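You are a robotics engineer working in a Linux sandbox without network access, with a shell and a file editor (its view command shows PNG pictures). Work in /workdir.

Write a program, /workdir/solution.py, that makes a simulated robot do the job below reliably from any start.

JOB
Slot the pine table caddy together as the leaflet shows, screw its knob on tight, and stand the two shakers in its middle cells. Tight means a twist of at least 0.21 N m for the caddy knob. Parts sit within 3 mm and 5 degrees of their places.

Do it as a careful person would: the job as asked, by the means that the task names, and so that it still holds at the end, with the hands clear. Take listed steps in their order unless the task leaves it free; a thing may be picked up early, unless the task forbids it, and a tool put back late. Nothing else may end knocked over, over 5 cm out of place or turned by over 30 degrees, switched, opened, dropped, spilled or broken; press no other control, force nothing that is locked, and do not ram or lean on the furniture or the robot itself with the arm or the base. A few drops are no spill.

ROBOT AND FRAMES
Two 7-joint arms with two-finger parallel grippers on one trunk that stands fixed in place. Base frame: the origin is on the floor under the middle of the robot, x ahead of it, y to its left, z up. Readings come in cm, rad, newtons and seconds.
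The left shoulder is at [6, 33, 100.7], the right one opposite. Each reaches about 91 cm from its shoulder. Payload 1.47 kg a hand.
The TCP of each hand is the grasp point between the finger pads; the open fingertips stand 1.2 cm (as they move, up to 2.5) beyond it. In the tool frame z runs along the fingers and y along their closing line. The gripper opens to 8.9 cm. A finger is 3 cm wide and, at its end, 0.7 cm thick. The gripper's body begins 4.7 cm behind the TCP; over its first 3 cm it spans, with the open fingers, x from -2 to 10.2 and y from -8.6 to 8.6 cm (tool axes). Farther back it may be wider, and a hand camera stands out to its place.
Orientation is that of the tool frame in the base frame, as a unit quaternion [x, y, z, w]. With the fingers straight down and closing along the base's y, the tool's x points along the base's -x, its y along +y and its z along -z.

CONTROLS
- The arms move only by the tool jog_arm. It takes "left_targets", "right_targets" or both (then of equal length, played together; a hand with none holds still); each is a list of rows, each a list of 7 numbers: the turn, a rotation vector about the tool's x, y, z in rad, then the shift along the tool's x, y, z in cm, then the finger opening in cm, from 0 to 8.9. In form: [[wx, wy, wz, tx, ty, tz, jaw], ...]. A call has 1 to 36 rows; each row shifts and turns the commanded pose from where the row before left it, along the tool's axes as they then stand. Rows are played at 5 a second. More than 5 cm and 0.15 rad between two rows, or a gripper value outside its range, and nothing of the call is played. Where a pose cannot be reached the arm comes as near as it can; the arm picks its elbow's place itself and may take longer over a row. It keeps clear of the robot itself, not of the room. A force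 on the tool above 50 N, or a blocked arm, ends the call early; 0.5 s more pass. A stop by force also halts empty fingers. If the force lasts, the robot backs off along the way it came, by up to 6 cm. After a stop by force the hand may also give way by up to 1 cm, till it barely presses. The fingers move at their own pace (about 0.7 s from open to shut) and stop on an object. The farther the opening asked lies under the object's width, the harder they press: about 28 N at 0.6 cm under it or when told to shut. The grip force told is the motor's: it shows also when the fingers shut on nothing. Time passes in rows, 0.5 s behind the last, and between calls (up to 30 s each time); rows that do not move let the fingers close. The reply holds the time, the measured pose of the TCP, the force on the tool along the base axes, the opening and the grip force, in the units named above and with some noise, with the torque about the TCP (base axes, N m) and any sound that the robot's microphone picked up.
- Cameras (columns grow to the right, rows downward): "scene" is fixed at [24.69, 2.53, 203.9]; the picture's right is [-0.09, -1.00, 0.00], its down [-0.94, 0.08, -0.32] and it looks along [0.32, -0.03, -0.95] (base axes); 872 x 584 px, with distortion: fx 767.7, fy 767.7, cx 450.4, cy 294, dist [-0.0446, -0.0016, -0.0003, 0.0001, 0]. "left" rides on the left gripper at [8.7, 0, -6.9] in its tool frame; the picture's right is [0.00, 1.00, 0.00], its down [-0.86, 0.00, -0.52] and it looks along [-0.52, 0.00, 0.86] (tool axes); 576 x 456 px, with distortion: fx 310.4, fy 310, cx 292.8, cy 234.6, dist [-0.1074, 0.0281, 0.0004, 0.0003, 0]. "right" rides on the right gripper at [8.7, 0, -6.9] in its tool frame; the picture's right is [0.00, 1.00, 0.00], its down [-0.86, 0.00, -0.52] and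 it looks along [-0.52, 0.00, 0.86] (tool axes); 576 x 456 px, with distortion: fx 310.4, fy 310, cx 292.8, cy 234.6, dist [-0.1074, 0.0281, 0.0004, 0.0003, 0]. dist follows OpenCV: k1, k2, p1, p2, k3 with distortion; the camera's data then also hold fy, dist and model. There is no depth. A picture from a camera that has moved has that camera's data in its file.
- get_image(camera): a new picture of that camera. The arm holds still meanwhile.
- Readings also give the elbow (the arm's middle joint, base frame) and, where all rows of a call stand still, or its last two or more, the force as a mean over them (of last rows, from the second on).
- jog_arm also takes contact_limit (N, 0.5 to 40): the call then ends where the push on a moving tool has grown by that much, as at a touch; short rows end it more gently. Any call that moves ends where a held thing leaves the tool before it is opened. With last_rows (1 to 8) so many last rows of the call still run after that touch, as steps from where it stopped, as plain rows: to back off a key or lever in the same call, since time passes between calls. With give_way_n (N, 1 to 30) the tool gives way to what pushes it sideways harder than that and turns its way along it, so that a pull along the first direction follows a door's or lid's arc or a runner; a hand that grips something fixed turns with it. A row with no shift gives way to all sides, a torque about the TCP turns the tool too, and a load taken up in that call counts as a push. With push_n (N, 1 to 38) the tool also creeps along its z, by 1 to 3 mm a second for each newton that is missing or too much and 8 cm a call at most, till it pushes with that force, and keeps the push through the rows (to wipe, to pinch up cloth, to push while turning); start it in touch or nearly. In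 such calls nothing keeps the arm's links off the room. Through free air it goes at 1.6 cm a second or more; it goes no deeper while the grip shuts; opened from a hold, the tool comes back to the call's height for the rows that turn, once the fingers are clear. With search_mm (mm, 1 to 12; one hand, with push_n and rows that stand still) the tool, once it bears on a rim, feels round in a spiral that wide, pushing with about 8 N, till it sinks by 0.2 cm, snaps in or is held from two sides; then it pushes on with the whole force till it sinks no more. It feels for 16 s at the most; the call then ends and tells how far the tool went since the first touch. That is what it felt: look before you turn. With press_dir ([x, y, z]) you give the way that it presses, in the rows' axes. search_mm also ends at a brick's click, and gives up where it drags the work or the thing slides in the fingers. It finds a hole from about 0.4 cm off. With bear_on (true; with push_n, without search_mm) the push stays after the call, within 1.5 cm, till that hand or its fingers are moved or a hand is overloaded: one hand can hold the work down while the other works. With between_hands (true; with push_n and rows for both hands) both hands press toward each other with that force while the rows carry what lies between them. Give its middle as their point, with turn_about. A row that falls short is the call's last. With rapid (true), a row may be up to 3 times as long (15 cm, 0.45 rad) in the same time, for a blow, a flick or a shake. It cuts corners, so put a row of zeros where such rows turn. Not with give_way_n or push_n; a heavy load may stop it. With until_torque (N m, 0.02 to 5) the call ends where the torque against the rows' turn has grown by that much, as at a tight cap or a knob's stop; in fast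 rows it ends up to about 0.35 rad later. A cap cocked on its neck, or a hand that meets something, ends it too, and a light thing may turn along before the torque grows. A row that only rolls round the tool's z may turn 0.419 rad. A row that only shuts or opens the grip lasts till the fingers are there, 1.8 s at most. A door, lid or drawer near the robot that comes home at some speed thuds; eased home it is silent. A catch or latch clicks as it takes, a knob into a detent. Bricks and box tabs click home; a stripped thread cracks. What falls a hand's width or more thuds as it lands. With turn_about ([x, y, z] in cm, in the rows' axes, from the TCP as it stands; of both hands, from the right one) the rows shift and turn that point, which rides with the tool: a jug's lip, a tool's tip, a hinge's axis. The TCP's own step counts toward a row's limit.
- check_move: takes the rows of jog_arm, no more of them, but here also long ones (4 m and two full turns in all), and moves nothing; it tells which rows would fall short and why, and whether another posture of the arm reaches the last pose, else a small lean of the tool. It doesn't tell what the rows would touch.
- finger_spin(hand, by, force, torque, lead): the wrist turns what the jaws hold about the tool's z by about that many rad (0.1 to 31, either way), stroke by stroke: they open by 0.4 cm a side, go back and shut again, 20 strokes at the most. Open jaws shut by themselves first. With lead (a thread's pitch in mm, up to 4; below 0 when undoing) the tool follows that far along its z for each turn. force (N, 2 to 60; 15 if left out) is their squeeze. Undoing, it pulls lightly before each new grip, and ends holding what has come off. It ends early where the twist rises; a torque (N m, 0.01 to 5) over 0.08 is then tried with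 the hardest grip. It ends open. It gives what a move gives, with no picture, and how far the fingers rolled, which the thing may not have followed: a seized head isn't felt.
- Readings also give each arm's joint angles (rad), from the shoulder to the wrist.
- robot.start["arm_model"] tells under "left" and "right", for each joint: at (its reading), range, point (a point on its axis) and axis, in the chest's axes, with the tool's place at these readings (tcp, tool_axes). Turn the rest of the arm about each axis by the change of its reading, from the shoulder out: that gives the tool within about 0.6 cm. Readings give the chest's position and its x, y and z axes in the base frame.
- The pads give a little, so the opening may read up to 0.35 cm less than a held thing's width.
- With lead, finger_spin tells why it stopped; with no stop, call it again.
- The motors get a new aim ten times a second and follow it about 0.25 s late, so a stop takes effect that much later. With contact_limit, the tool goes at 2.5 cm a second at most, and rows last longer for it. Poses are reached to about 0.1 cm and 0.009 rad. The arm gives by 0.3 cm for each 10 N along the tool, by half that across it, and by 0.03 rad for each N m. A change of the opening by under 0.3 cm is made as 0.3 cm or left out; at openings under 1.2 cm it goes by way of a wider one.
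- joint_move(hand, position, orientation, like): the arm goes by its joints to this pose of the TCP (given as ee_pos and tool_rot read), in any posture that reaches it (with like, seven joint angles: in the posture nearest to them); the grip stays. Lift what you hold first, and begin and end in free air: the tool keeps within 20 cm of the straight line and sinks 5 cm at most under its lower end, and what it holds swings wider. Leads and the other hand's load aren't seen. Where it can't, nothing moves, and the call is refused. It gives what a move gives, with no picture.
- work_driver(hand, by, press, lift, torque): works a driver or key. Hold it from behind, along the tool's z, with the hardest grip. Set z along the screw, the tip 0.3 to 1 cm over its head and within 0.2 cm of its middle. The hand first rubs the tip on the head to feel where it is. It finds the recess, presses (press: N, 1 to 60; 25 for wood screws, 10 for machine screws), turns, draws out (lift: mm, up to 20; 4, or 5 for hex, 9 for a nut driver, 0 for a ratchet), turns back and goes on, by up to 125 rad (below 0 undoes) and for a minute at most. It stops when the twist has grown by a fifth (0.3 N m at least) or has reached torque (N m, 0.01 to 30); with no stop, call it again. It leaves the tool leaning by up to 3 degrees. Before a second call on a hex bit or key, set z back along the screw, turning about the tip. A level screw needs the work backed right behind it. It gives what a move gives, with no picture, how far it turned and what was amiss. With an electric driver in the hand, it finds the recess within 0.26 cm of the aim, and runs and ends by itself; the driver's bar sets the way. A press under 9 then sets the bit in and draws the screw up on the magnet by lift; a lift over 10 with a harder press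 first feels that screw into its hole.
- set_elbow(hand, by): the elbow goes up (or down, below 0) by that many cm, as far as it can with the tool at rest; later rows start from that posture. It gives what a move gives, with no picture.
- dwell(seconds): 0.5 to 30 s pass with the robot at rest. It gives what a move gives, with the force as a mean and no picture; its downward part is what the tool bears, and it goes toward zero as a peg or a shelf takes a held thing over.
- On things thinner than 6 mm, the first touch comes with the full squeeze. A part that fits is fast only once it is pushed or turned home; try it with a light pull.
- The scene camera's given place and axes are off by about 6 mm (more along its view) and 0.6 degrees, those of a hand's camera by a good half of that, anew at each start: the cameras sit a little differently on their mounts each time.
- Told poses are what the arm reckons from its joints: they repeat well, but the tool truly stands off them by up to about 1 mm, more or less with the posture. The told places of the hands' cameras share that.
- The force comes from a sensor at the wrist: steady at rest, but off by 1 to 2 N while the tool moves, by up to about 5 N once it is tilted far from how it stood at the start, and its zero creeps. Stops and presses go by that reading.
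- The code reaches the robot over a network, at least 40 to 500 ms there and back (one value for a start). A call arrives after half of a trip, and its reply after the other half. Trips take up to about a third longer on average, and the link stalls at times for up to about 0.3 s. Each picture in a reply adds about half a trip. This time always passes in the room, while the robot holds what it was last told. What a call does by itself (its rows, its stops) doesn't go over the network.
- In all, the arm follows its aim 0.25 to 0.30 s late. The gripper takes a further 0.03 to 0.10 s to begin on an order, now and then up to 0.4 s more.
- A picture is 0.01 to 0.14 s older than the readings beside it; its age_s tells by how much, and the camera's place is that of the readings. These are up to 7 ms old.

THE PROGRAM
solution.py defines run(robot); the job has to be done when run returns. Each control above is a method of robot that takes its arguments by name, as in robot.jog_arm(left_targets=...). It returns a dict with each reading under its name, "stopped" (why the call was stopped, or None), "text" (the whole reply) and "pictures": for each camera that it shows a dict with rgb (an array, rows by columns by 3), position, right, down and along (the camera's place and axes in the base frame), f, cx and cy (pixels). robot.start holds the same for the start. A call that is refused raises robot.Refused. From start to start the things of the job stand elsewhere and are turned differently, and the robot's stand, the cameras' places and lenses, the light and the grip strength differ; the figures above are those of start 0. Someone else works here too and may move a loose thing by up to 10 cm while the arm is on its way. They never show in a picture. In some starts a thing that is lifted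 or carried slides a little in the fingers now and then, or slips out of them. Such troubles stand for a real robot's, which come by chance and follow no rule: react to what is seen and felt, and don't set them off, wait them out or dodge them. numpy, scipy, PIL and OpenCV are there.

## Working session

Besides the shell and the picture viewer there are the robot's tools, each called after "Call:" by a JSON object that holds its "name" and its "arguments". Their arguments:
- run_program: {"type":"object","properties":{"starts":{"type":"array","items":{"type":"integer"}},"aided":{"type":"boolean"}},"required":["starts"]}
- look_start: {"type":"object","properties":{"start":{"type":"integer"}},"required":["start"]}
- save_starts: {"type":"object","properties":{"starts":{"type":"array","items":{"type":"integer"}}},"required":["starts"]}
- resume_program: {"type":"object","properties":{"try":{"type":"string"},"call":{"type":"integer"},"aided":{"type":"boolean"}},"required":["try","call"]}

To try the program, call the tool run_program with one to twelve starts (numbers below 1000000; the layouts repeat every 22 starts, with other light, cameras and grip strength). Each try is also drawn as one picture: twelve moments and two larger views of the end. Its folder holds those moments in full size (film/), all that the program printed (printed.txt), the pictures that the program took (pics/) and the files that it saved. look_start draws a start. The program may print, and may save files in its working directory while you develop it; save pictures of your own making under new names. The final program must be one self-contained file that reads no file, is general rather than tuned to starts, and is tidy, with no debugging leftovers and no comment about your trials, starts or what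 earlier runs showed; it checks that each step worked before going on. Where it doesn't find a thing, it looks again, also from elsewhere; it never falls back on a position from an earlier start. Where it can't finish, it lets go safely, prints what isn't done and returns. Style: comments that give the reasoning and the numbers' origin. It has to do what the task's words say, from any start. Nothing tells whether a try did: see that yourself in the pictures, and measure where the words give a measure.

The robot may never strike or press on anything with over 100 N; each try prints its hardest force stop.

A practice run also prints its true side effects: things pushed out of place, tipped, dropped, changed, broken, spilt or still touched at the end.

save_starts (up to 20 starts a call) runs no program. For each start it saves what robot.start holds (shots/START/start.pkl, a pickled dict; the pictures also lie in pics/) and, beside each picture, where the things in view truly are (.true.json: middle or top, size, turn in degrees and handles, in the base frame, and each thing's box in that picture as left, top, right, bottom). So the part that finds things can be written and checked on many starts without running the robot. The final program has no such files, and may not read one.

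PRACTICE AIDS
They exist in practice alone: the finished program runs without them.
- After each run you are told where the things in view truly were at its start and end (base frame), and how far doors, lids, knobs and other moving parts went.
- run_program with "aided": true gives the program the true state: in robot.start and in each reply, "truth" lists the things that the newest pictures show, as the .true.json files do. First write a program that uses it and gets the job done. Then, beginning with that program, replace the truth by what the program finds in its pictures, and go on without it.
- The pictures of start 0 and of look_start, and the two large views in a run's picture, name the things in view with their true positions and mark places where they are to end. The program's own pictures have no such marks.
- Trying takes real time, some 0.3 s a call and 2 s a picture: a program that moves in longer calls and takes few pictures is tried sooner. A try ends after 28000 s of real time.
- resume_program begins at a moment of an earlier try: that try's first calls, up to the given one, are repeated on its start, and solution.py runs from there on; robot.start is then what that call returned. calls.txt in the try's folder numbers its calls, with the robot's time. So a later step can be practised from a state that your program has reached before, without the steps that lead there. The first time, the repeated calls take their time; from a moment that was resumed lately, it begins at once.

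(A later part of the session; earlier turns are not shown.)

View /tmp/a.png

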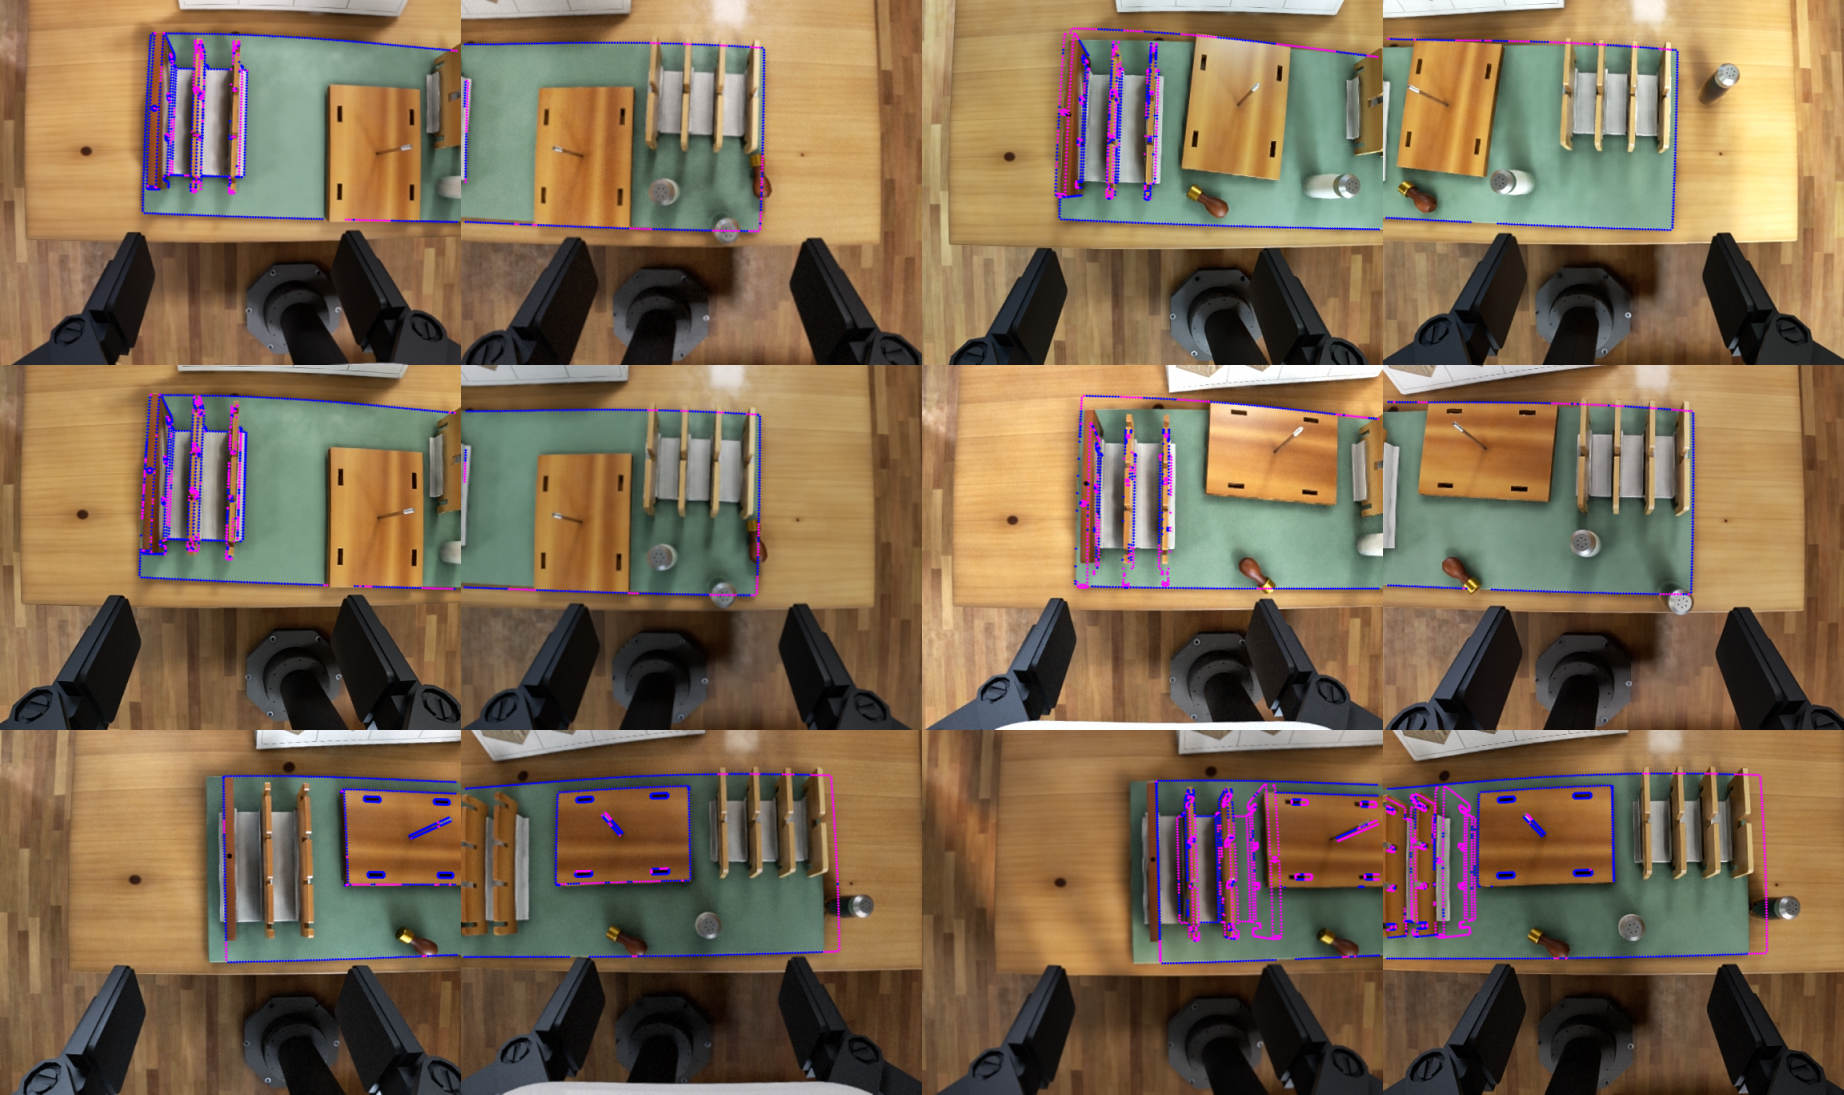

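```bash
cd /workdir; ls; wc -l src/*.py
```

```text
__pycache__
dev
pics
runs
shots
solution.py
src
start0
     8 src/00_head.py
   352 src/10_geometry.py
   160 src/20_parts.py
   457 src/30_vision.py
   344 src/40_scene.py
   332 src/50_arm.py
   344 src/60_crew.py
   683 src/70_handling.py
   370 src/80_job.py
  3050 total
```

```bash
cd /workdir; cat src/40_scene.py
```

```text
# ---------------------------------------------------------------- what is where

# How far a fit may move things, as standard deviations (cm, rad).
UPRIGHT = vec(0.5, 0.5, 0.15, 0, 0, 3 * DEG)
LOOSE = vec(0.5, 0.5, 0.5, 6 * DEG, 6 * DEG, 6 * DEG)
ARM_ERROR = vec(0.05, 0.05, 0.05, 0.001, 0.001, 0.001)
MOUNT_ERROR = vec(0.5, 0.5, 0.5, 0.01, 0.01, 0.01)
SHOWN = 0.3     # things that are there score 0.4 to 0.8 in a picture, look-alikes under 0.25


def is_turned(body):
    return isinstance(body.shapes[0], Turned)


def lean(body):
    return angle_between(body.world().R[:, 2], EZ)


def stands(body):
    return lean(body) < 25 * DEG


def lying(body, height):
    """A turned body on its side about the origin, its top toward x, on a face at this height.
    The knob's bulb is thicker than its foot; a shaker's cap is thinner than its glass."""
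    tilt, middle = (86, 1.42) if body.shapes is KNOB else (92, 1.9)
    R = rot(EY * tilt * DEG)
    return Frame(EZ * (height + middle) - R @ body.pivot, R)


class Scene:
    """The program's belief about the table, kept up to date from pictures."""

    def __init__(self):
        self.mat = Body("cutting board", MAT)
        # The leaflet leans back from just behind the cutting board; the hands stay out of there.
        steps = [block(x, 60, -45, 45, -2, z) for x, z in ((19, 6), (22, 14), (25, 27))]
        self.backdrop = Body("leaflet", steps, parent=self.mat)
        self.floor = new_floor()
        self.long_rack, long_boards = new_rack("long rack", 19, 15.6, [
            ("side rail", SIDE_RAIL, -6), ("side rail", SIDE_RAIL, 0),
            ("middle rail", MIDDLE_RAIL, 6)])
        self.short_rack, self.cross_boards = new_rack("short rack", 11, 19.2, [
            ("cross board", CROSS_BOARD, y) for y in (7.8, 2.6, -2.6, -7.8)])
        self.side_rails, self.middle_rail = long_boards[:2], long_boards[2]
        self.boards = long_boards + self.cross_boards
        self.knob = new_knob()
        self.shakers = [new_shaker(), new_shaker()]
        self.known = []     # the bodies that have been found
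        self.missed = collections.defaultdict(list)     # where each got lost, then where it wasn't
        self.scores = {}    # for the last fit: {body: (agreement of its edges, points seen)}

    def top(self):
        """Height of the cutting board's top."""
        return self.mat.t[2]

    def support(self, point):
        """Height of what is under a point: the caddy's floor, the cutting board or the table."""
        on_mat, on_floor = ((np.abs(b.world().into(point)) < b.high)[:2].all()
                            for b in (self.mat, self.floor))
        return self.top() + (FLOOR_THICK if on_floor else 0 if on_mat else -MAT_THICK)

    def family(self, body):
        """A body and all that rides with it."""
        return [b for b in dict.fromkeys([body, *self.boards, self.knob, *self.shakers])
                if body in b.chain()]

    def besides(self, bodies):
        return [b for b in self.known if b not in bodies]

    def forget(self, body):
        if body in self.known:
            self.missed[body].append(body.middle())
        self.known = self.besides(self.family(body))

    def room(self, points, ignore=()):
        """Each point's distance from the table and all that is on it."""
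        table = points[:, 2] - self.top() + MAT_THICK + 100 * (self.mat in ignore)
        bodies = [b for b in [*self.known, self.backdrop] if b not in ignore]
        return np.min([table, *(body.distance(points) for body in bodies)], 0)

    def clearance(self, balls, ignore=()):
        return (self.room(balls[:, :3], ignore) - balls[:, 3]).min(initial=np.inf)

    def hidden(self, body, eye):
        """The share of a body that other things hide from a place."""
        points = body.world().out(body.balls[::2, :3])
        return np.any([other.hides(eye, points) for other in self.besides([body])], 0).mean()

    # -- fitting

    def lay(self, body):
        """Give a lying turned body the height and slant at which it rests on what is under it."""
        pose, shape = body.world(), body.shapes[0]
        h = np.linspace(0.4, shape.h[-1] - 0.4, 15)
        drops, half = np.arange(1.5, -3.0, -0.04), shape.radius(h)[:, None] / 2
        centres = pose.out(h[:, None] * EZ)[:, None] + drops[:, None] * EZ
        # Only its underside is tested: what it merely lies against doesn't carry it.
        room = self.room((centres - half[..., None] * EZ).reshape(-1, 3), [body])
        touch = room.reshape(len(h), -1) < half
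        touch[:, -1] = True
        z = centres[np.arange(len(h)), touch.argmax(1), 2]
        # It lies on the two points, one each side of its middle, that hold the middle highest.
        middle = body.pivot[2]
        slopes = [(z[i], (z[j] - z[i]) / (h[j] - h[i]), h[i])
                  for i in range(8) for j in range(8, 15)]
        height, slope = max((z0 + slope * (middle - h0), slope) for z0, slope, h0 in slopes)
        R = spin(heading(pose.R[:, 2])) @ rot(EY * np.arccos(np.clip(slope, -0.6, 0.6)))
        body.put(Frame(np.r_[body.middle()[:2], height] - R @ body.pivot, R))

    def settle(self, body, views, wide=1.0):
        """Fit a body and what rides with it to the views; returns how well it shows (0 to 1)."""
        group = self.family(body)
        others, shift = self.besides(group), (wide, 0.125)
        if body.tipped:
            sweep(views, group, others, body, {0: shift, 1: shift, 2: shift}, 24)
            sweep(views, group, others, body, {k: (9 * DEG, 1.5 * DEG) for k in (3, 4, 5)})
            free = LOOSE
        elif stands(body):
            turn = {} if is_turned(body) else {5: (3 * DEG, 0.75 * DEG)}
            sweep(views, group, others, body, {0: shift, 1: shift, 2: (0.3, 0.3), **turn}, 24)
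            free = UPRIGHT
        else:
            for _ in range(2):      # its own x axis points down
                self.lay(body)
                sweep(views, group, others, body, {1: shift, 2: shift, 3: (12 * DEG, 3 * DEG)}, 24)
            self.lay(body)
            free = vec(0.1, 0.5, 0.5, 6 * DEG, 1.5 * DEG, 0)
        self.adjust(views, group, {body: free})
        return self.judge(group, views)

    def adjust(self, views, bodies, free, blurs=(2, 1.2, 0.8)):
        """Fit the bodies to the views; those that ride with another keep within their play."""
        riders = [b for b in bodies if b.home]
        self.scores = fit(views, bodies, self.known, {**{b: b.play for b in riders}, **free}, blurs,
                          {b: b.home for b in riders if b not in free})

    def judge(self, bodies, views):
        """One figure for the edges (of the last fit) and the colours of some bodies."""
        seen = sum(self.scores[b][1] for b in bodies)
        edges = sum(self.scores[b][0] * self.scores[b][1] for b in bodies) / (seen + 10)
        shown = [b for b in bodies if self.scores[b][1] > 0.1 * seen] or bodies
        colours = np.mean([colour_match(views, b, self.known) for b in shown])
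        return edges * max(ramp(colours, 0.15, 0.6), ramp(edges, 0.5, 0.8))

    def calibrate(self, views):
        """Find the cameras' mounting errors: all views have to show the same rigid things.
        Returns how well the floor, and the worst board in each rack, then fit."""
        roots = [self.mat, self.floor, self.long_rack, self.short_rack]
        bodies = sum(map(self.family, roots), [])
        for view in views:
            ranges = {2: (1.2, 0.3), 3: (0.05, 0.005), 4: (0.05, 0.005)}
            sweep([view], bodies, [], view.slack, ranges, 24)
            fit([view], bodies, [], {view.slack: 2 * MOUNT_ERROR}, (3, 1.5))
        free = {**{v.mount: MOUNT_ERROR for v in views}, **{v.slack: ARM_ERROR for v in views},
                **{b: UPRIGHT * [1, 1, 4, 1, 1, 1] for b in roots}}
        self.adjust(views, bodies, free, (1.5,))
        for view in views:
            view.slack.put(Frame())
        self.adjust(views, bodies, free)
        self.mat.t[2] = self.floor.t[2]     # the floor's edges are the sharper ones
        return {root: min(self.scores[b][0] for b in self.family(root)[1:] or [root])
                for root in roots[1:]}

    # -- searching

    def find_mat(self, views):
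        """The green rectangle; the height at which it has its true size is its height."""
        green = np.any([Plan(view).colour(75.0, "green") > 127 for view in views], 0)
        mask = cv2.morphologyEx(green.astype(np.uint8), cv2.MORPH_OPEN, np.ones((3, 3)))
        # Things that stand on the board cut its green into pieces, so join these first.
        _, labels, stats, _ = cv2.connectedComponentsWithStats(cv2.dilate(mask, np.ones((15, 15))))
        if len(stats) < 2:
            return False
        i, j = np.nonzero(mask * (labels == 1 + np.argmax(stats[1:, cv2.CC_STAT_AREA])))
        corners = cv2.boxPoints(cv2.minAreaRect(np.c_[Plan.X[i], Plan.Y[j]].astype(np.float32)))
        short, long = sorted([corners[1] - corners[0], corners[2] - corners[1]], key=norm)
        scale = norm(short) / 33
        if not (0.8 < scale < 1.25 and abs(norm(long) - 72) < 12):
            return False
        eye = np.mean([v.camera().t for v in views], 0)
        self.mat.put(Frame(eye + (np.r_[corners.mean(0), 75.0] - eye) / scale,
                           spin(wrap(heading(short), np.pi))))
        self.known = [self.mat]
        sweep(views, [self.mat], [], self.mat, {1: (2, 0.2), 2: (2.4, 0.2)})
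        # The cameras aren't calibrated yet, so each view may be off by their mounting error.
        free = {self.mat: UPRIGHT * [4, 4, 20, 1, 1, 1], **{v.slack: MOUNT_ERROR for v in views}}
        return fit(views, [self.mat], [], free, (5, 3, 2, 1))[self.mat][0] > SHOWN

    def rests(self, body):
        """The usual ways for a body to rest: (pose about the origin, yaws, whether aslant)."""
        top = self.top()
        if is_turned(body):
            return [(Frame(EZ * top), [0.0], False), (Frame(EZ * (top - MAT_THICK)), [0.0], False),
                    (lying(body, top - MAT_THICK / 2), np.arange(0, 360, 10) * DEG, False)]
        board, period = body in self.boards, 360 if body is self.long_rack else 180
        return [(Frame(EZ * (top + RACK_BASE * board)), np.arange(0, period, 4) * DEG, board)]

    def aslant(self, body, turn, z):
        """A pose about the origin, turned so (degrees), its middle z over the cutting board."""
        R = rot(turn * DEG)
        return Frame(EZ * (self.top() + z) - R @ body.pivot, R)

    def rests_after_fall(self, body):
        """What has fallen may also be on a rack, in the caddy or on top of it, and aslant."""
        def resting(turn, z, step):
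            return self.aslant(body, turn, z), np.arange(0, 360, step) * DEG, True

        if body in self.boards:
            flat = [resting(90 * EX, z + body.high[1], 4) for z in (0, 1.8, 6.7)]
            return flat + [resting(0 * EX, 7 + body.pivot[2], 4)]
        top, yaws = self.top(), np.arange(0, 360, 10) * DEG
        return ([(Frame(EZ * (top + FLOOR_THICK)), [0.0], False), resting(180 * EY, 4.5, 360)]
                + [(lying(body, top + z), yaws, False) for z in (1.3, 7)]
                + [resting(tilt * EY, z, 10) for tilt in (30, 60, 120, 150) for z in (4, 7)])

    def near_mat(self, points, body):
        """Whether the body could have come to lie there. The table's front edge, which looks like
        a board, is 3 to 5 cm before the cutting board's."""
        x, y, _ = self.mat.into(points).T
        return (x > (-16 if body in self.boards else -22)) & (x < 16.5) & (np.abs(y) < 62)

    def possible(self, body):
        """Whether the body would rest on something near the cutting board, and be in nothing."""
        pose, ignore = body.world(), [self.mat, self.backdrop, *self.family(body)]
        if body.tipped:
            rests = -0.6 < self.clearance(pose.carry(body.balls), ignore[1:]) < 0.8
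        else:
            standing = is_turned(body) and stands(body)
            rests = not standing or abs(pose.t[2] - self.support(pose.t)) < 0.8
        # Boards are thinner than the overlap that is let pass, so their middle line is tested too.
        core = pose.out(body.pivot + np.linspace(-0.7, 0.7, 9)[:, None] * EX * body.high)
        return (rests and self.near_mat(body.middle(), body)
                and (self.room(core, ignore) < 0.15).mean() < 0.4
                and self.clearance(pose.carry(body.balls), ignore) > -1.05)

    def unlikely(self, body):
        """What is taken off a body's score for being far from where it got lost, or at a place
        where a closer look has already failed to show it."""
        lost, *wrong = [norm((body.middle() - place)[:2]) for place in self.missed[body]] or [0]
        return 0.004 * max(lost - 10, 0) + 0.08 * sum(distance < 3 for distance in wrong)

    def novelty(self, body, plans):
        """The share of the body's edges in the pictures that no known thing accounts for."""
        new = total = 1e-9
        for plan in plans:
            edges, z = Edges(plan.view, self.family(body), self.known, 3), round(self.top())
            old = plan.explained(z)[plan.cells(z, edges.points(), edges.tangents)]
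            new, total = new + edges.agreement() @ ~old, total + edges.agreement().sum()
        return new / total

    @staticmethod
    def opacity(body, scans):
        """Whether the body hides the known edges behind it, from 0 to 1. Under a real thing they
        agree by chance, up to 0.25; a rack's ribs that only look like a shaker go on showing."""
        shown = np.concatenate([
            scan.agreement()[body.hides(scan.view.camera().t, scan.points())] for scan in scans])
        return ramp(shown.sum() / (len(shown) + 20), 0.6, 0.25)

    def find(self, body, views, fallen=False):
        """Search the views for a body, fitting the best few places. Returns how well it shows."""
        # A board's long edges fit many things, so more is asked of it.
        needed = SHOWN * (1.3 if body in self.boards else 1)
        best = -np.inf, 0.0, body.world(), False
        group = self.family(body)
        self.known, body.home = self.besides(group), None
        plans = [Plan(view, self.known) for view in views]
        scans = [Edges(view, self.known, [], 3) for view in views]
        for pose, body.tipped in self.candidates(body, views, fallen):
            body.put(pose)
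            score = self.settle(body, views, 1.2 if fallen and is_turned(body) else 0.6)
            score *= self.opacity(body, scans)
            if score > max(needed, best[0]) and self.possible(body):
                # A rack that is mistaken by one slot fits well, but for one board.
                fits = [self.scores[b] for b in group]
                gaps = sum(seen > 80 and agreement < 0.12 for agreement, seen in fits)
                rank = 0.5 ** gaps * score * (0.4 + 0.6 * self.novelty(body, plans))
                rank -= self.unlikely(body)
                if rank > best[0]:
                    best = rank, score, body.world(), body.tipped
            if best[0] > 0.5 and not group[1:]:     # rows of like boards fit in several ways
                break
        rank, score, pose, body.tipped = best
        body.put(pose)
        self.known += group if score else []
        return max(rank, 0.01) if score else 0.0

    def candidates(self, body, views, fallen):
        """Likely poses for a body, each with whether it is aslant; the usual ones come first."""
        for pose, tipped in self.places(body, views, self.rests(body)):
            # From above, the long rack looks much the same when it is turned by half.
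            yield from ((turned, tipped) for turned in turns(pose, 1 + (body is self.long_rack)))
        if body in self.boards or fallen and is_turned(body):
            yield from self.places(body, views, self.rests_after_fall(body))
            yield from (self.leanings if body in self.boards else self.slants)(body, views)

    def places(self, body, views, rests):
        """Poses for a body by templates of its rests, seen from above."""
        hits, queue = [[] for _ in rests], []
        for view in views:
            plan = Plan(view, self.known)
            for (rest, yaws, _), found in zip(rests, hits):
                body.put(rest)
                for score, place in plan.search(template(self.family(body)), yaws, 25):
                    body.put(place @ rest)
                    found.append((score - self.unlikely(body), place))
        for (rest, _, body.tipped), found in zip(rests, hits):
            places = []
            for score, place in sorted(found, key=lambda hit: -hit[0]):
                body.put(place @ rest)
                new = all(np.greater(place.apart(p), (1.0, 20 * DEG)).any() for p in places)
                if new and len(places) < 4 and (
                        self.near_mat(body.middle(), body) if body.tipped else self.possible(body)):
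                    queue.append((0.3 * len(places) - score, body.world(), body.tipped))
                    places.append(place)
        return [entry[1:] for entry in sorted(queue, key=lambda entry: entry[0])[:16]]

    def slants(self, body, views):
        """Poses for a turned thing at any slant and height, which it takes all views to tell."""
        blend, hits = Blend(views, self.known), []
        for tilt, z in itertools.product(range(0, 181, 20), np.arange(2, 10, 1.5)):
            rest = self.aslant(body, tilt * EY, z)
            body.put(rest)
            for score, place in blend.search(template([body]), np.arange(0, 360, 15) * DEG, 4):
                body.put(place @ rest)
                room = self.clearance(body.carry(body.balls), [self.backdrop])
                if self.near_mat(body.middle(), body) and abs(room) < 1.3:
                    hits.append((score - self.unlikely(body), body.world()))
        return [(pose, True) for _, pose in sorted(hits, key=lambda hit: -hit[0])[:10]]

    def leanings(self, board, views):
        """Poses for a board that leans in any way: straight edges that nothing accounts for are
        sought near where it got lost, then its outline along them."""
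        z, lost = round(self.top()) + 3, self.missed[board][0]
        plans = [Plan(view, self.known, 0) for view in views]
        edges = straight_edges(plans, z, self.top() + np.arange(-0.6, 13, 0.4), lambda p: (
            self.near_mat(p, board) & (norm((p - lost)[:, :2], axis=1) < 28)))
        hits = []
        for score, pose in (board_along(edge, board, plans, z) for edge in edges[:40]):
            if -2 < self.clearance(pose.carry(board.balls), [self.backdrop]) < 2:
                hits.append((score, pose))
        return [(pose, True) for _, pose in sorted(hits, key=lambda hit: -hit[0])[:10]]
```

```bash
cd /workdir; cat src/60_crew.py
```

```text
# ---------------------------------------------------------------- getting about and looking

SAFE = 1.5      # room kept round hand and load while they travel
APART = 2.5     # room kept between the two arms


class NoWay(Trouble):
    """A hand is boxed in."""


def between(a, b):
    """The least room between two sets of balls."""
    b = b[(np.abs(b[:, :3] - a[:, :3].mean(0)) < np.ptp(a[:, :3], axis=0) + 20).all(1)]
    return (cdist(a[:, :3], b[:, :3]) - a[:, 3:] - b[:, 3]).min(initial=20.0)


class Crew:
    """Both arms, moving among the things of the scene and keeping the scene up to date."""

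    def __init__(self, robot):
        self.scene = Scene()
        self.arms = left, right = Arm(robot, "left"), Arm(robot, "right")
        left.other, right.other = right, left
        self.worker = None      # the arm that last took something
        self.making_way = False
        self.doubtful = set()   # things that someone may have moved
        self.fallen = set()     # things that have slipped and not been taken up again
        self.failures, self.dice = 0, np.random.default_rng(0)

    def whim(self, *shape):
        """Chance costs that grow with a step's failures, so that a new try isn't the same one."""
        return self.dice.random(shape) * min(self.failures, 3)

    def skim(self, arm, start, goal):
        """Poses from over the start to over the goal that keep a load as low as the things under
        it allow, so that it can't fall far; None if no height will do."""
        scene, low = self.scene, min(start.t[2], goal.t[2])
        first, last = (pose.moved(EZ * (low - pose.t[2])) for pose in (start, goal))
        poses, lifts, load = [first, *arm.path(first, last)], [0], scene.family(arm.held)
        for pose in poses:
            lifts.append(max(lifts[-1] - 3, 0))
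            while scene.clearance(arm.swept(arm.leaned(pose.moved(lifts[-1] * EZ))), load) < SAFE:
                lifts[-1] += 1
                if lifts[-1] > 30:
                    return None
        lifts = np.array(lifts[1:], float)
        lifts[[0, -1]] = np.maximum(lifts[[0, -1]], (start.t[2] - low, goal.t[2] - low))
        # One hump with sloping sides, a step wider than needed since the arm cuts corners.
        lifts = np.minimum(np.maximum.accumulate(lifts), np.maximum.accumulate(lifts[::-1])[::-1])
        steps = np.abs(np.arange(len(lifts)) - np.arange(len(lifts))[:, None])
        lifts = (lifts - 2.2 * np.maximum(steps - 1, 0)).max(1)
        return [arm.leaned(pose.moved(lift * EZ)) for pose, lift in zip(poses, lifts)]

    def ways(self, arm, start, goal, detour):
        """Ways between two poses, the better ones first, each as its legs (up, across, down).
        A detour draws the hand back toward its shoulder at one end or both."""
        def legs(*poses):
            return [[arm.leaned(a), *arm.path(a, b)] for a, b in zip(poses, poses[1:])
                    if np.any(np.greater(a.apart(b), (0.05, 0.3 * DEG)))]

        across = arm.held and self.skim(arm, start, goal)
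        if across:
            yield legs(start, across[0]), [across], legs(across[-1], goal)
        yield [], [[start, *arm.path(start, goal)]], []
        inward = spin(arm.azimuth(goal.t)) @ -EX
        for back, on in [(0, 0)] + [(0, 12), (12, 0), (12, 12), (20, 20)] * detour:
            for rise in np.arange(0, 26, 1.5):
                height = max(start.t[2], goal.t[2]) + rise
                a, b = (p.moved(EZ * (height - p.t[2])) for p in (start, goal))
                across = [a, a.moved(back * inward), b.moved(on * inward)]
                across += [goal.moved(on * inward), goal] * bool(on)
                yield legs(start, a), legs(*across) or [[b]], legs(b, goal) * (not on)

    def route(self, arm, goal, detour=False):
        """The first way to a pose that keeps clear of things and of the other arm, as
        (legs up and across, leg down); None if there is none."""
        start = arm.tool.world()
        ignore = self.scene.family(arm.held) if arm.held else []
        other = arm.other.swept()
        apart = min(APART, between(arm.swept(start), other) - 0.2)
        crossings = 0
        for up, across, down in self.ways(arm, start, goal, detour):
            if self.scene.clearance(arm.swept(*sum(across, [])), ignore) >= SAFE - 0.1:
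                if between(arm.swept(*sum(up + across + down, [])[::-2]), other) > apart:
                    return up + across, down
                crossings += 1
                if crossings > 2 and not detour:
                    break
        return None

    def free_way(self, arm, goal):
        """A route for which the other hand has made way if it had to and could."""
        way = self.route(arm, goal)
        if not way and self.make_way(arm.other):
            way = self.route(arm, goal)
        way = way or self.route(arm, goal, True)
        if not way:
            raise NoWay(f"there is no free way for the {arm.side} hand")
        return way

    def make_way(self, arm):
        """Withdraw a hand unless it is busy or is itself being waited for."""
        if arm.busy() or self.making_way:
            return False
        self.making_way = True
        try:
            self.withdraw(arm)
            return True
        except NoWay:
            return False
        finally:
            self.making_way = False

    def travel(self, arm, goal, jaw=None):
        """Take a hand to a pose, in a posture from which it can go on."""
        if jaw is not None and not arm.held:
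            arm.jaw = jaw
        if arm.at(goal, 0.1, 0.5 * DEG) and arm.jaw == arm.jaw_sent:
            return
        over, down = self.free_way(arm, goal)
        # The elbow drifts with every move, so an empty hand takes the chance to set it right.
        q = arm.follow(arm.q, sum(over + down, []))
        if q is None or not arm.held and np.abs(q - arm.posture(goal)).max() > 0.8:
            if self.swing_over(arm, goal):
                over, down = self.free_way(arm, goal)
        arm.go(*over)
        if down:
            arm.go(*down)

    def swing_over(self, arm, goal):
        """Go by the joints to a pose high over the goal; says whether that could be done."""
        scene, start = self.scene, arm.tool.world()
        ignore = scene.family(arm.held) if arm.held else []
        # Such a move may sink 5 cm under its lower end, and what is held hangs farther down.
        height = max(b.top() for b in scene.besides(ignore)) + 9 + 9 * bool(arm.held)
        start, high = (arm.leaned(p.moved(EZ * max(height - p.t[2], 0))) for p in (start, goal))
        inward = spin(arm.azimuth(goal.t)) @ -EX
        ends = [high.moved(back * inward) for back in (0, 5, -5, 12)]
        rise = arm.path(arm.tool.world(), start)
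        first = arm.follow(arm.q, rise)
        first = arm.q if first is None else first
        for end, cost in zip(ends, arm.strain(ends)):
            postures = np.linspace(first, arm.posture(end), 11)
            poses = [arm.links(q)[0] for q in postures]
            if cost == np.inf or scene.clearance(arm.swept(*poses[1:]), ignore) < SAFE + 1:
                continue
            near = between(arm.swept(*rise, *poses), arm.other.swept()) < APART + 1
            if near and not self.make_way(arm.other):
                continue
            if not arm.at(start, 1, 5 * DEG):
                arm.move(rise)
            # A swing that would dip or bulge too far to be allowed is made in two halves.
            dip = min(start.t[2], end.t[2]) - min(pose.t[2] for pose in poses)
            with contextlib.suppress(Refusal):
                if dip > 4 or norm(poses[5].t - (start.t + end.t) / 2) > 17:
                    arm.swing_to(poses[5], postures[5])
                arm.swing_to(end)
                return True
        return False

    def withdraw(self, arm):
        """Send a hand out of the way; with a load, over where that came from, so that it would
        fall on the table if it slipped."""
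        if arm.held:
            self.travel(arm, arm.leaned(arm.over_source(self.scene.top() + 12)))
        else:
            self.travel(arm, arm.rest, OPEN)

    # -- looking

    def vantage(self, arm, target, slopes, distance, avoid=None, merit=lambda _eye: 1):
        """The best pose to see a point from, as (cost, pose).

        avoid: balls to keep away from; merit: how good a place is for the camera, from 0 to 1.
        """
        choices = list(itertools.product(range(-75, 76, 15), slopes, (0, 4, 8), (7, 18)))
        toward = arm.azimuth(target)
        poses = [camera_pose(target, toward + turn * DEG, slope * DEG, distance + extra, up * DEG)
                 for turn, slope, extra, up in choices]
        costs = arm.strain(poses) + self.whim(len(poses)) + [
            0.1 * extra + 0.03 * (abs(slope - slopes[0]) + up) for _, slope, extra, up in choices]
        best = np.inf, None
        for i in np.argsort(costs):
            if costs[i] >= best[0]:
                break
            cost = costs[i] + 8 * (1 - merit(poses[i].out(CAMERA)))
            if cost < best[0] and self.is_free(arm, poses[i], avoid):
                best = cost, poses[i]
        return best

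    def is_free(self, arm, pose, avoid=None):
        balls = arm.balls(pose, gap=OPEN)
        return (self.scene.clearance(balls) > SAFE + 0.3
                and (avoid is None or between(balls, avoid) > APART + 0.5))

    def look(self, arm):
        """A picture. Loose things that should show in it and don't are noted as doubtful."""
        scene, view = self.scene, arm.look()
        for body in (*scene.shakers, scene.knob):
            loose = body in scene.known and not body.parent
            if loose and colour_match([view], body, scene.known, 1) < 0.15:
                self.doubtful.add(body)
        # The floor is loose till it carries a part; its slots tell whether it is still in place.
        floor = scene.floor
        bare = floor in scene.known and not floor.parent and not scene.family(floor)[1:]
        if bare and len(Edges(view, [floor], scene.known, 1).uv) > 70:
            if not self.sees(floor, [view], 0.7) and scene.scores[floor][0] < SHOWN:
                self.doubtful.add(floor)
        return view

    def look_at(self, body, slopes):
        """Bring the camera that gets there best to a close view; returns its arm, if any."""
        def merit(eye):
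            return 1 - 0.5 * self.scene.hidden(body, eye)

        options = [(*self.vantage(arm, body.middle(), slopes, 21, merit=merit), arm)
                   for arm in self.arms if not arm.held]
        _, pose, arm = min(options, key=lambda option: option[0])
        if pose is None:
            return None
        self.travel(arm, pose, OPEN)
        self.worker = None
        return arm

    def sees(self, body, views, wide=1.0):
        """Whether the body, with what it rides on, shows about where it is believed to be.
        If so, the belief is corrected."""
        root = body.chain()[-1]
        believed = poses_of(self.scene.family(root))
        if self.scene.settle(root, views, wide) > SHOWN and (
                body is root or self.scene.judge([body], views) > 0.8 * SHOWN):
            return True
        put_back(believed)
        return False

    def overview(self, spots):
        """Pictures straight down; each spot is the camera's place in the cutting board's axes."""
        views, self.worker = [], None
        for arm in self.arms:
            if arm.held and spots:
                self.withdraw(arm)
        for x, y, height in spots:
            arm = self.arms[int(y < 0)]
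            arm = arm.other if arm.held else arm
            # A hand that can't get past the other's load looks from nearer its own side.
            for shift in (0, 13, 26):
                spot = self.scene.mat.out((x, y + shift * arm.sign, 0))
                pose = arm.leaned(camera_pose(spot, 0, 0, height))
                with contextlib.suppress(NoWay):
                    if arm.strain([pose], -1) < np.inf:
                        self.travel(arm, pose, OPEN)
                        views.append(arm.look())
                        break
        return views

    def locate(self, body, views):
        """Find a thing anew: in the given views from above, else in others from nearer by."""
        scene, views, fallen = self.scene, list(views), body in self.fallen
        scene.forget(body)
        # Telling how a fallen thing leans takes pictures from places that aren't in one line.
        x, y, _ = np.clip(scene.mat.into(body.middle()), (-8, -30, 0), (0, 30, 0))
        rounds = [[(x - 11, y, 33), (x + 2, y, 33)] * fallen, [(-3, 9, 33), (-12, -9, 33)],
                  [(-8, 42, 38), (-8, -44, 38)], [(-13, 14, 33), (2, -22, 33)]]
        for k, spots in enumerate(rounds):
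            views = views[:2 * fallen or 2 * (k == 0)] + self.overview(spots)
            score = views and scene.find(body, views, fallen or k == 3)
            if score:
                # What shows poorly is confirmed from close by, and from another side.
                near = score < 1.6 * SHOWN and self.look_at(body, (15, 0, 30))
                if not near or self.sees(body, [near.look()], 0.7):
                    return
                scene.forget(body)
        raise Trouble(f"the {body.name} is nowhere to be seen")

    def lose(self, body):
        self.scene.forget(body)
        body.put(body.world())
        body.home, self.scene.missed[body] = None, [body.middle()]
        self.fallen.add(body)

    def take_stock(self):
        """Look over the whole table, and find what isn't where it was."""
        scene = self.scene
        views = self.overview([(-9, 19, 43), (-9, -22, 43)])
        if not views:
            raise NoWay("no hand can get over the table to look")
        racks = [rack for rack in (scene.long_rack, scene.short_rack) if scene.family(rack)[1:]]
        things = [scene.floor, *racks, *scene.shakers, scene.knob, *scene.boards]
        loose = [b for b in things if b.parent is None]
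        unseen = [b for b in loose if b in scene.known and not self.sees(b, views)]
        for rack in scene.long_rack, scene.short_rack:  # an empty one only has to be kept clear of
            if rack not in racks:
                self.sees(rack, views)
        # What has fallen comes first, as it may hide something that hasn't moved at all.
        for body in sorted(loose, key=lambda b: (b not in self.fallen, b in unseen)):
            group, points = scene.family(body), body.world().out(body.balls[:, :3])
            shown = max(view.shows(points, scene.besides(group)).mean() for view in views)
            if body in unseen and shown < 0.4:
                scene.known = scene.besides(group) + group
            elif body not in scene.known or body in unseen and not self.sees(body, views):
                for other in unseen:
                    if other is not body and is_turned(other) and not self.sees(other, views):
                        scene.forget(other)
                self.locate(body, views)
        self.doubtful.clear()

    def survey(self):
        """Find the cutting board and the kit, and calibrate both hand cameras on them."""
        scene, needed = self.scene, SHOWN * (1.5 if self.failures < 2 else 1)
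        # From 43 cm up, two pictures cover all of the table that the arms can work on.
        for x, y in ((60, 6), (56, -6), (56, 18)):
            for arm in self.arms:
                arm.swing_to(camera_pose(vec(x, y + 22 * arm.sign, 75), 0, 0, 43))
            views = [arm.look() for arm in self.arms]
            if scene.find_mat(views) and all(
                    scene.find(b, views) for b in (scene.floor, scene.long_rack, scene.short_rack)):
                break
        else:
            raise Trouble("the cutting board with the kit on it is nowhere to be seen")
        # Tilting and rolling a hand tells its camera's error from that of the things' places.
        for arm in self.arms:
            self.withdraw(arm.other)
            toward = arm.azimuth(scene.floor.t)
            place = scene.floor.t + spin(toward) @ vec(-14, 0, 21.5)
            poses = [Frame(place + 3 * EZ * bool(roll),
                           tool_axes(toward, tilt * DEG) @ spin(roll * DEG))
                     for tilt, roll in ((22, 80), (12, 0), (22, -80))]
            _, aslant = self.vantage(arm, scene.floor.t, (30, 25, 35), 30)
            for pose in poses + [aslant] * bool(aslant):
                self.travel(arm, arm.leaned(pose), OPEN)
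                views.append(arm.look())
        # Uncalibrated views can mislead the search, so what fits poorly afterwards is sought anew.
        for _ in range(3):
            poor = [body for body, score in scene.calibrate(views).items() if score < needed]
            if not poor or not all(scene.find(body, views[:2]) for body in poor):
                break
        if poor:
            raise Trouble(f"the pictures of the {poor[0].name} don't agree with each other")
        for body in (*scene.shakers, scene.knob):
            scene.forget(body)
        for body in (*scene.shakers, scene.knob):
            self.locate(body, views[:2])
```

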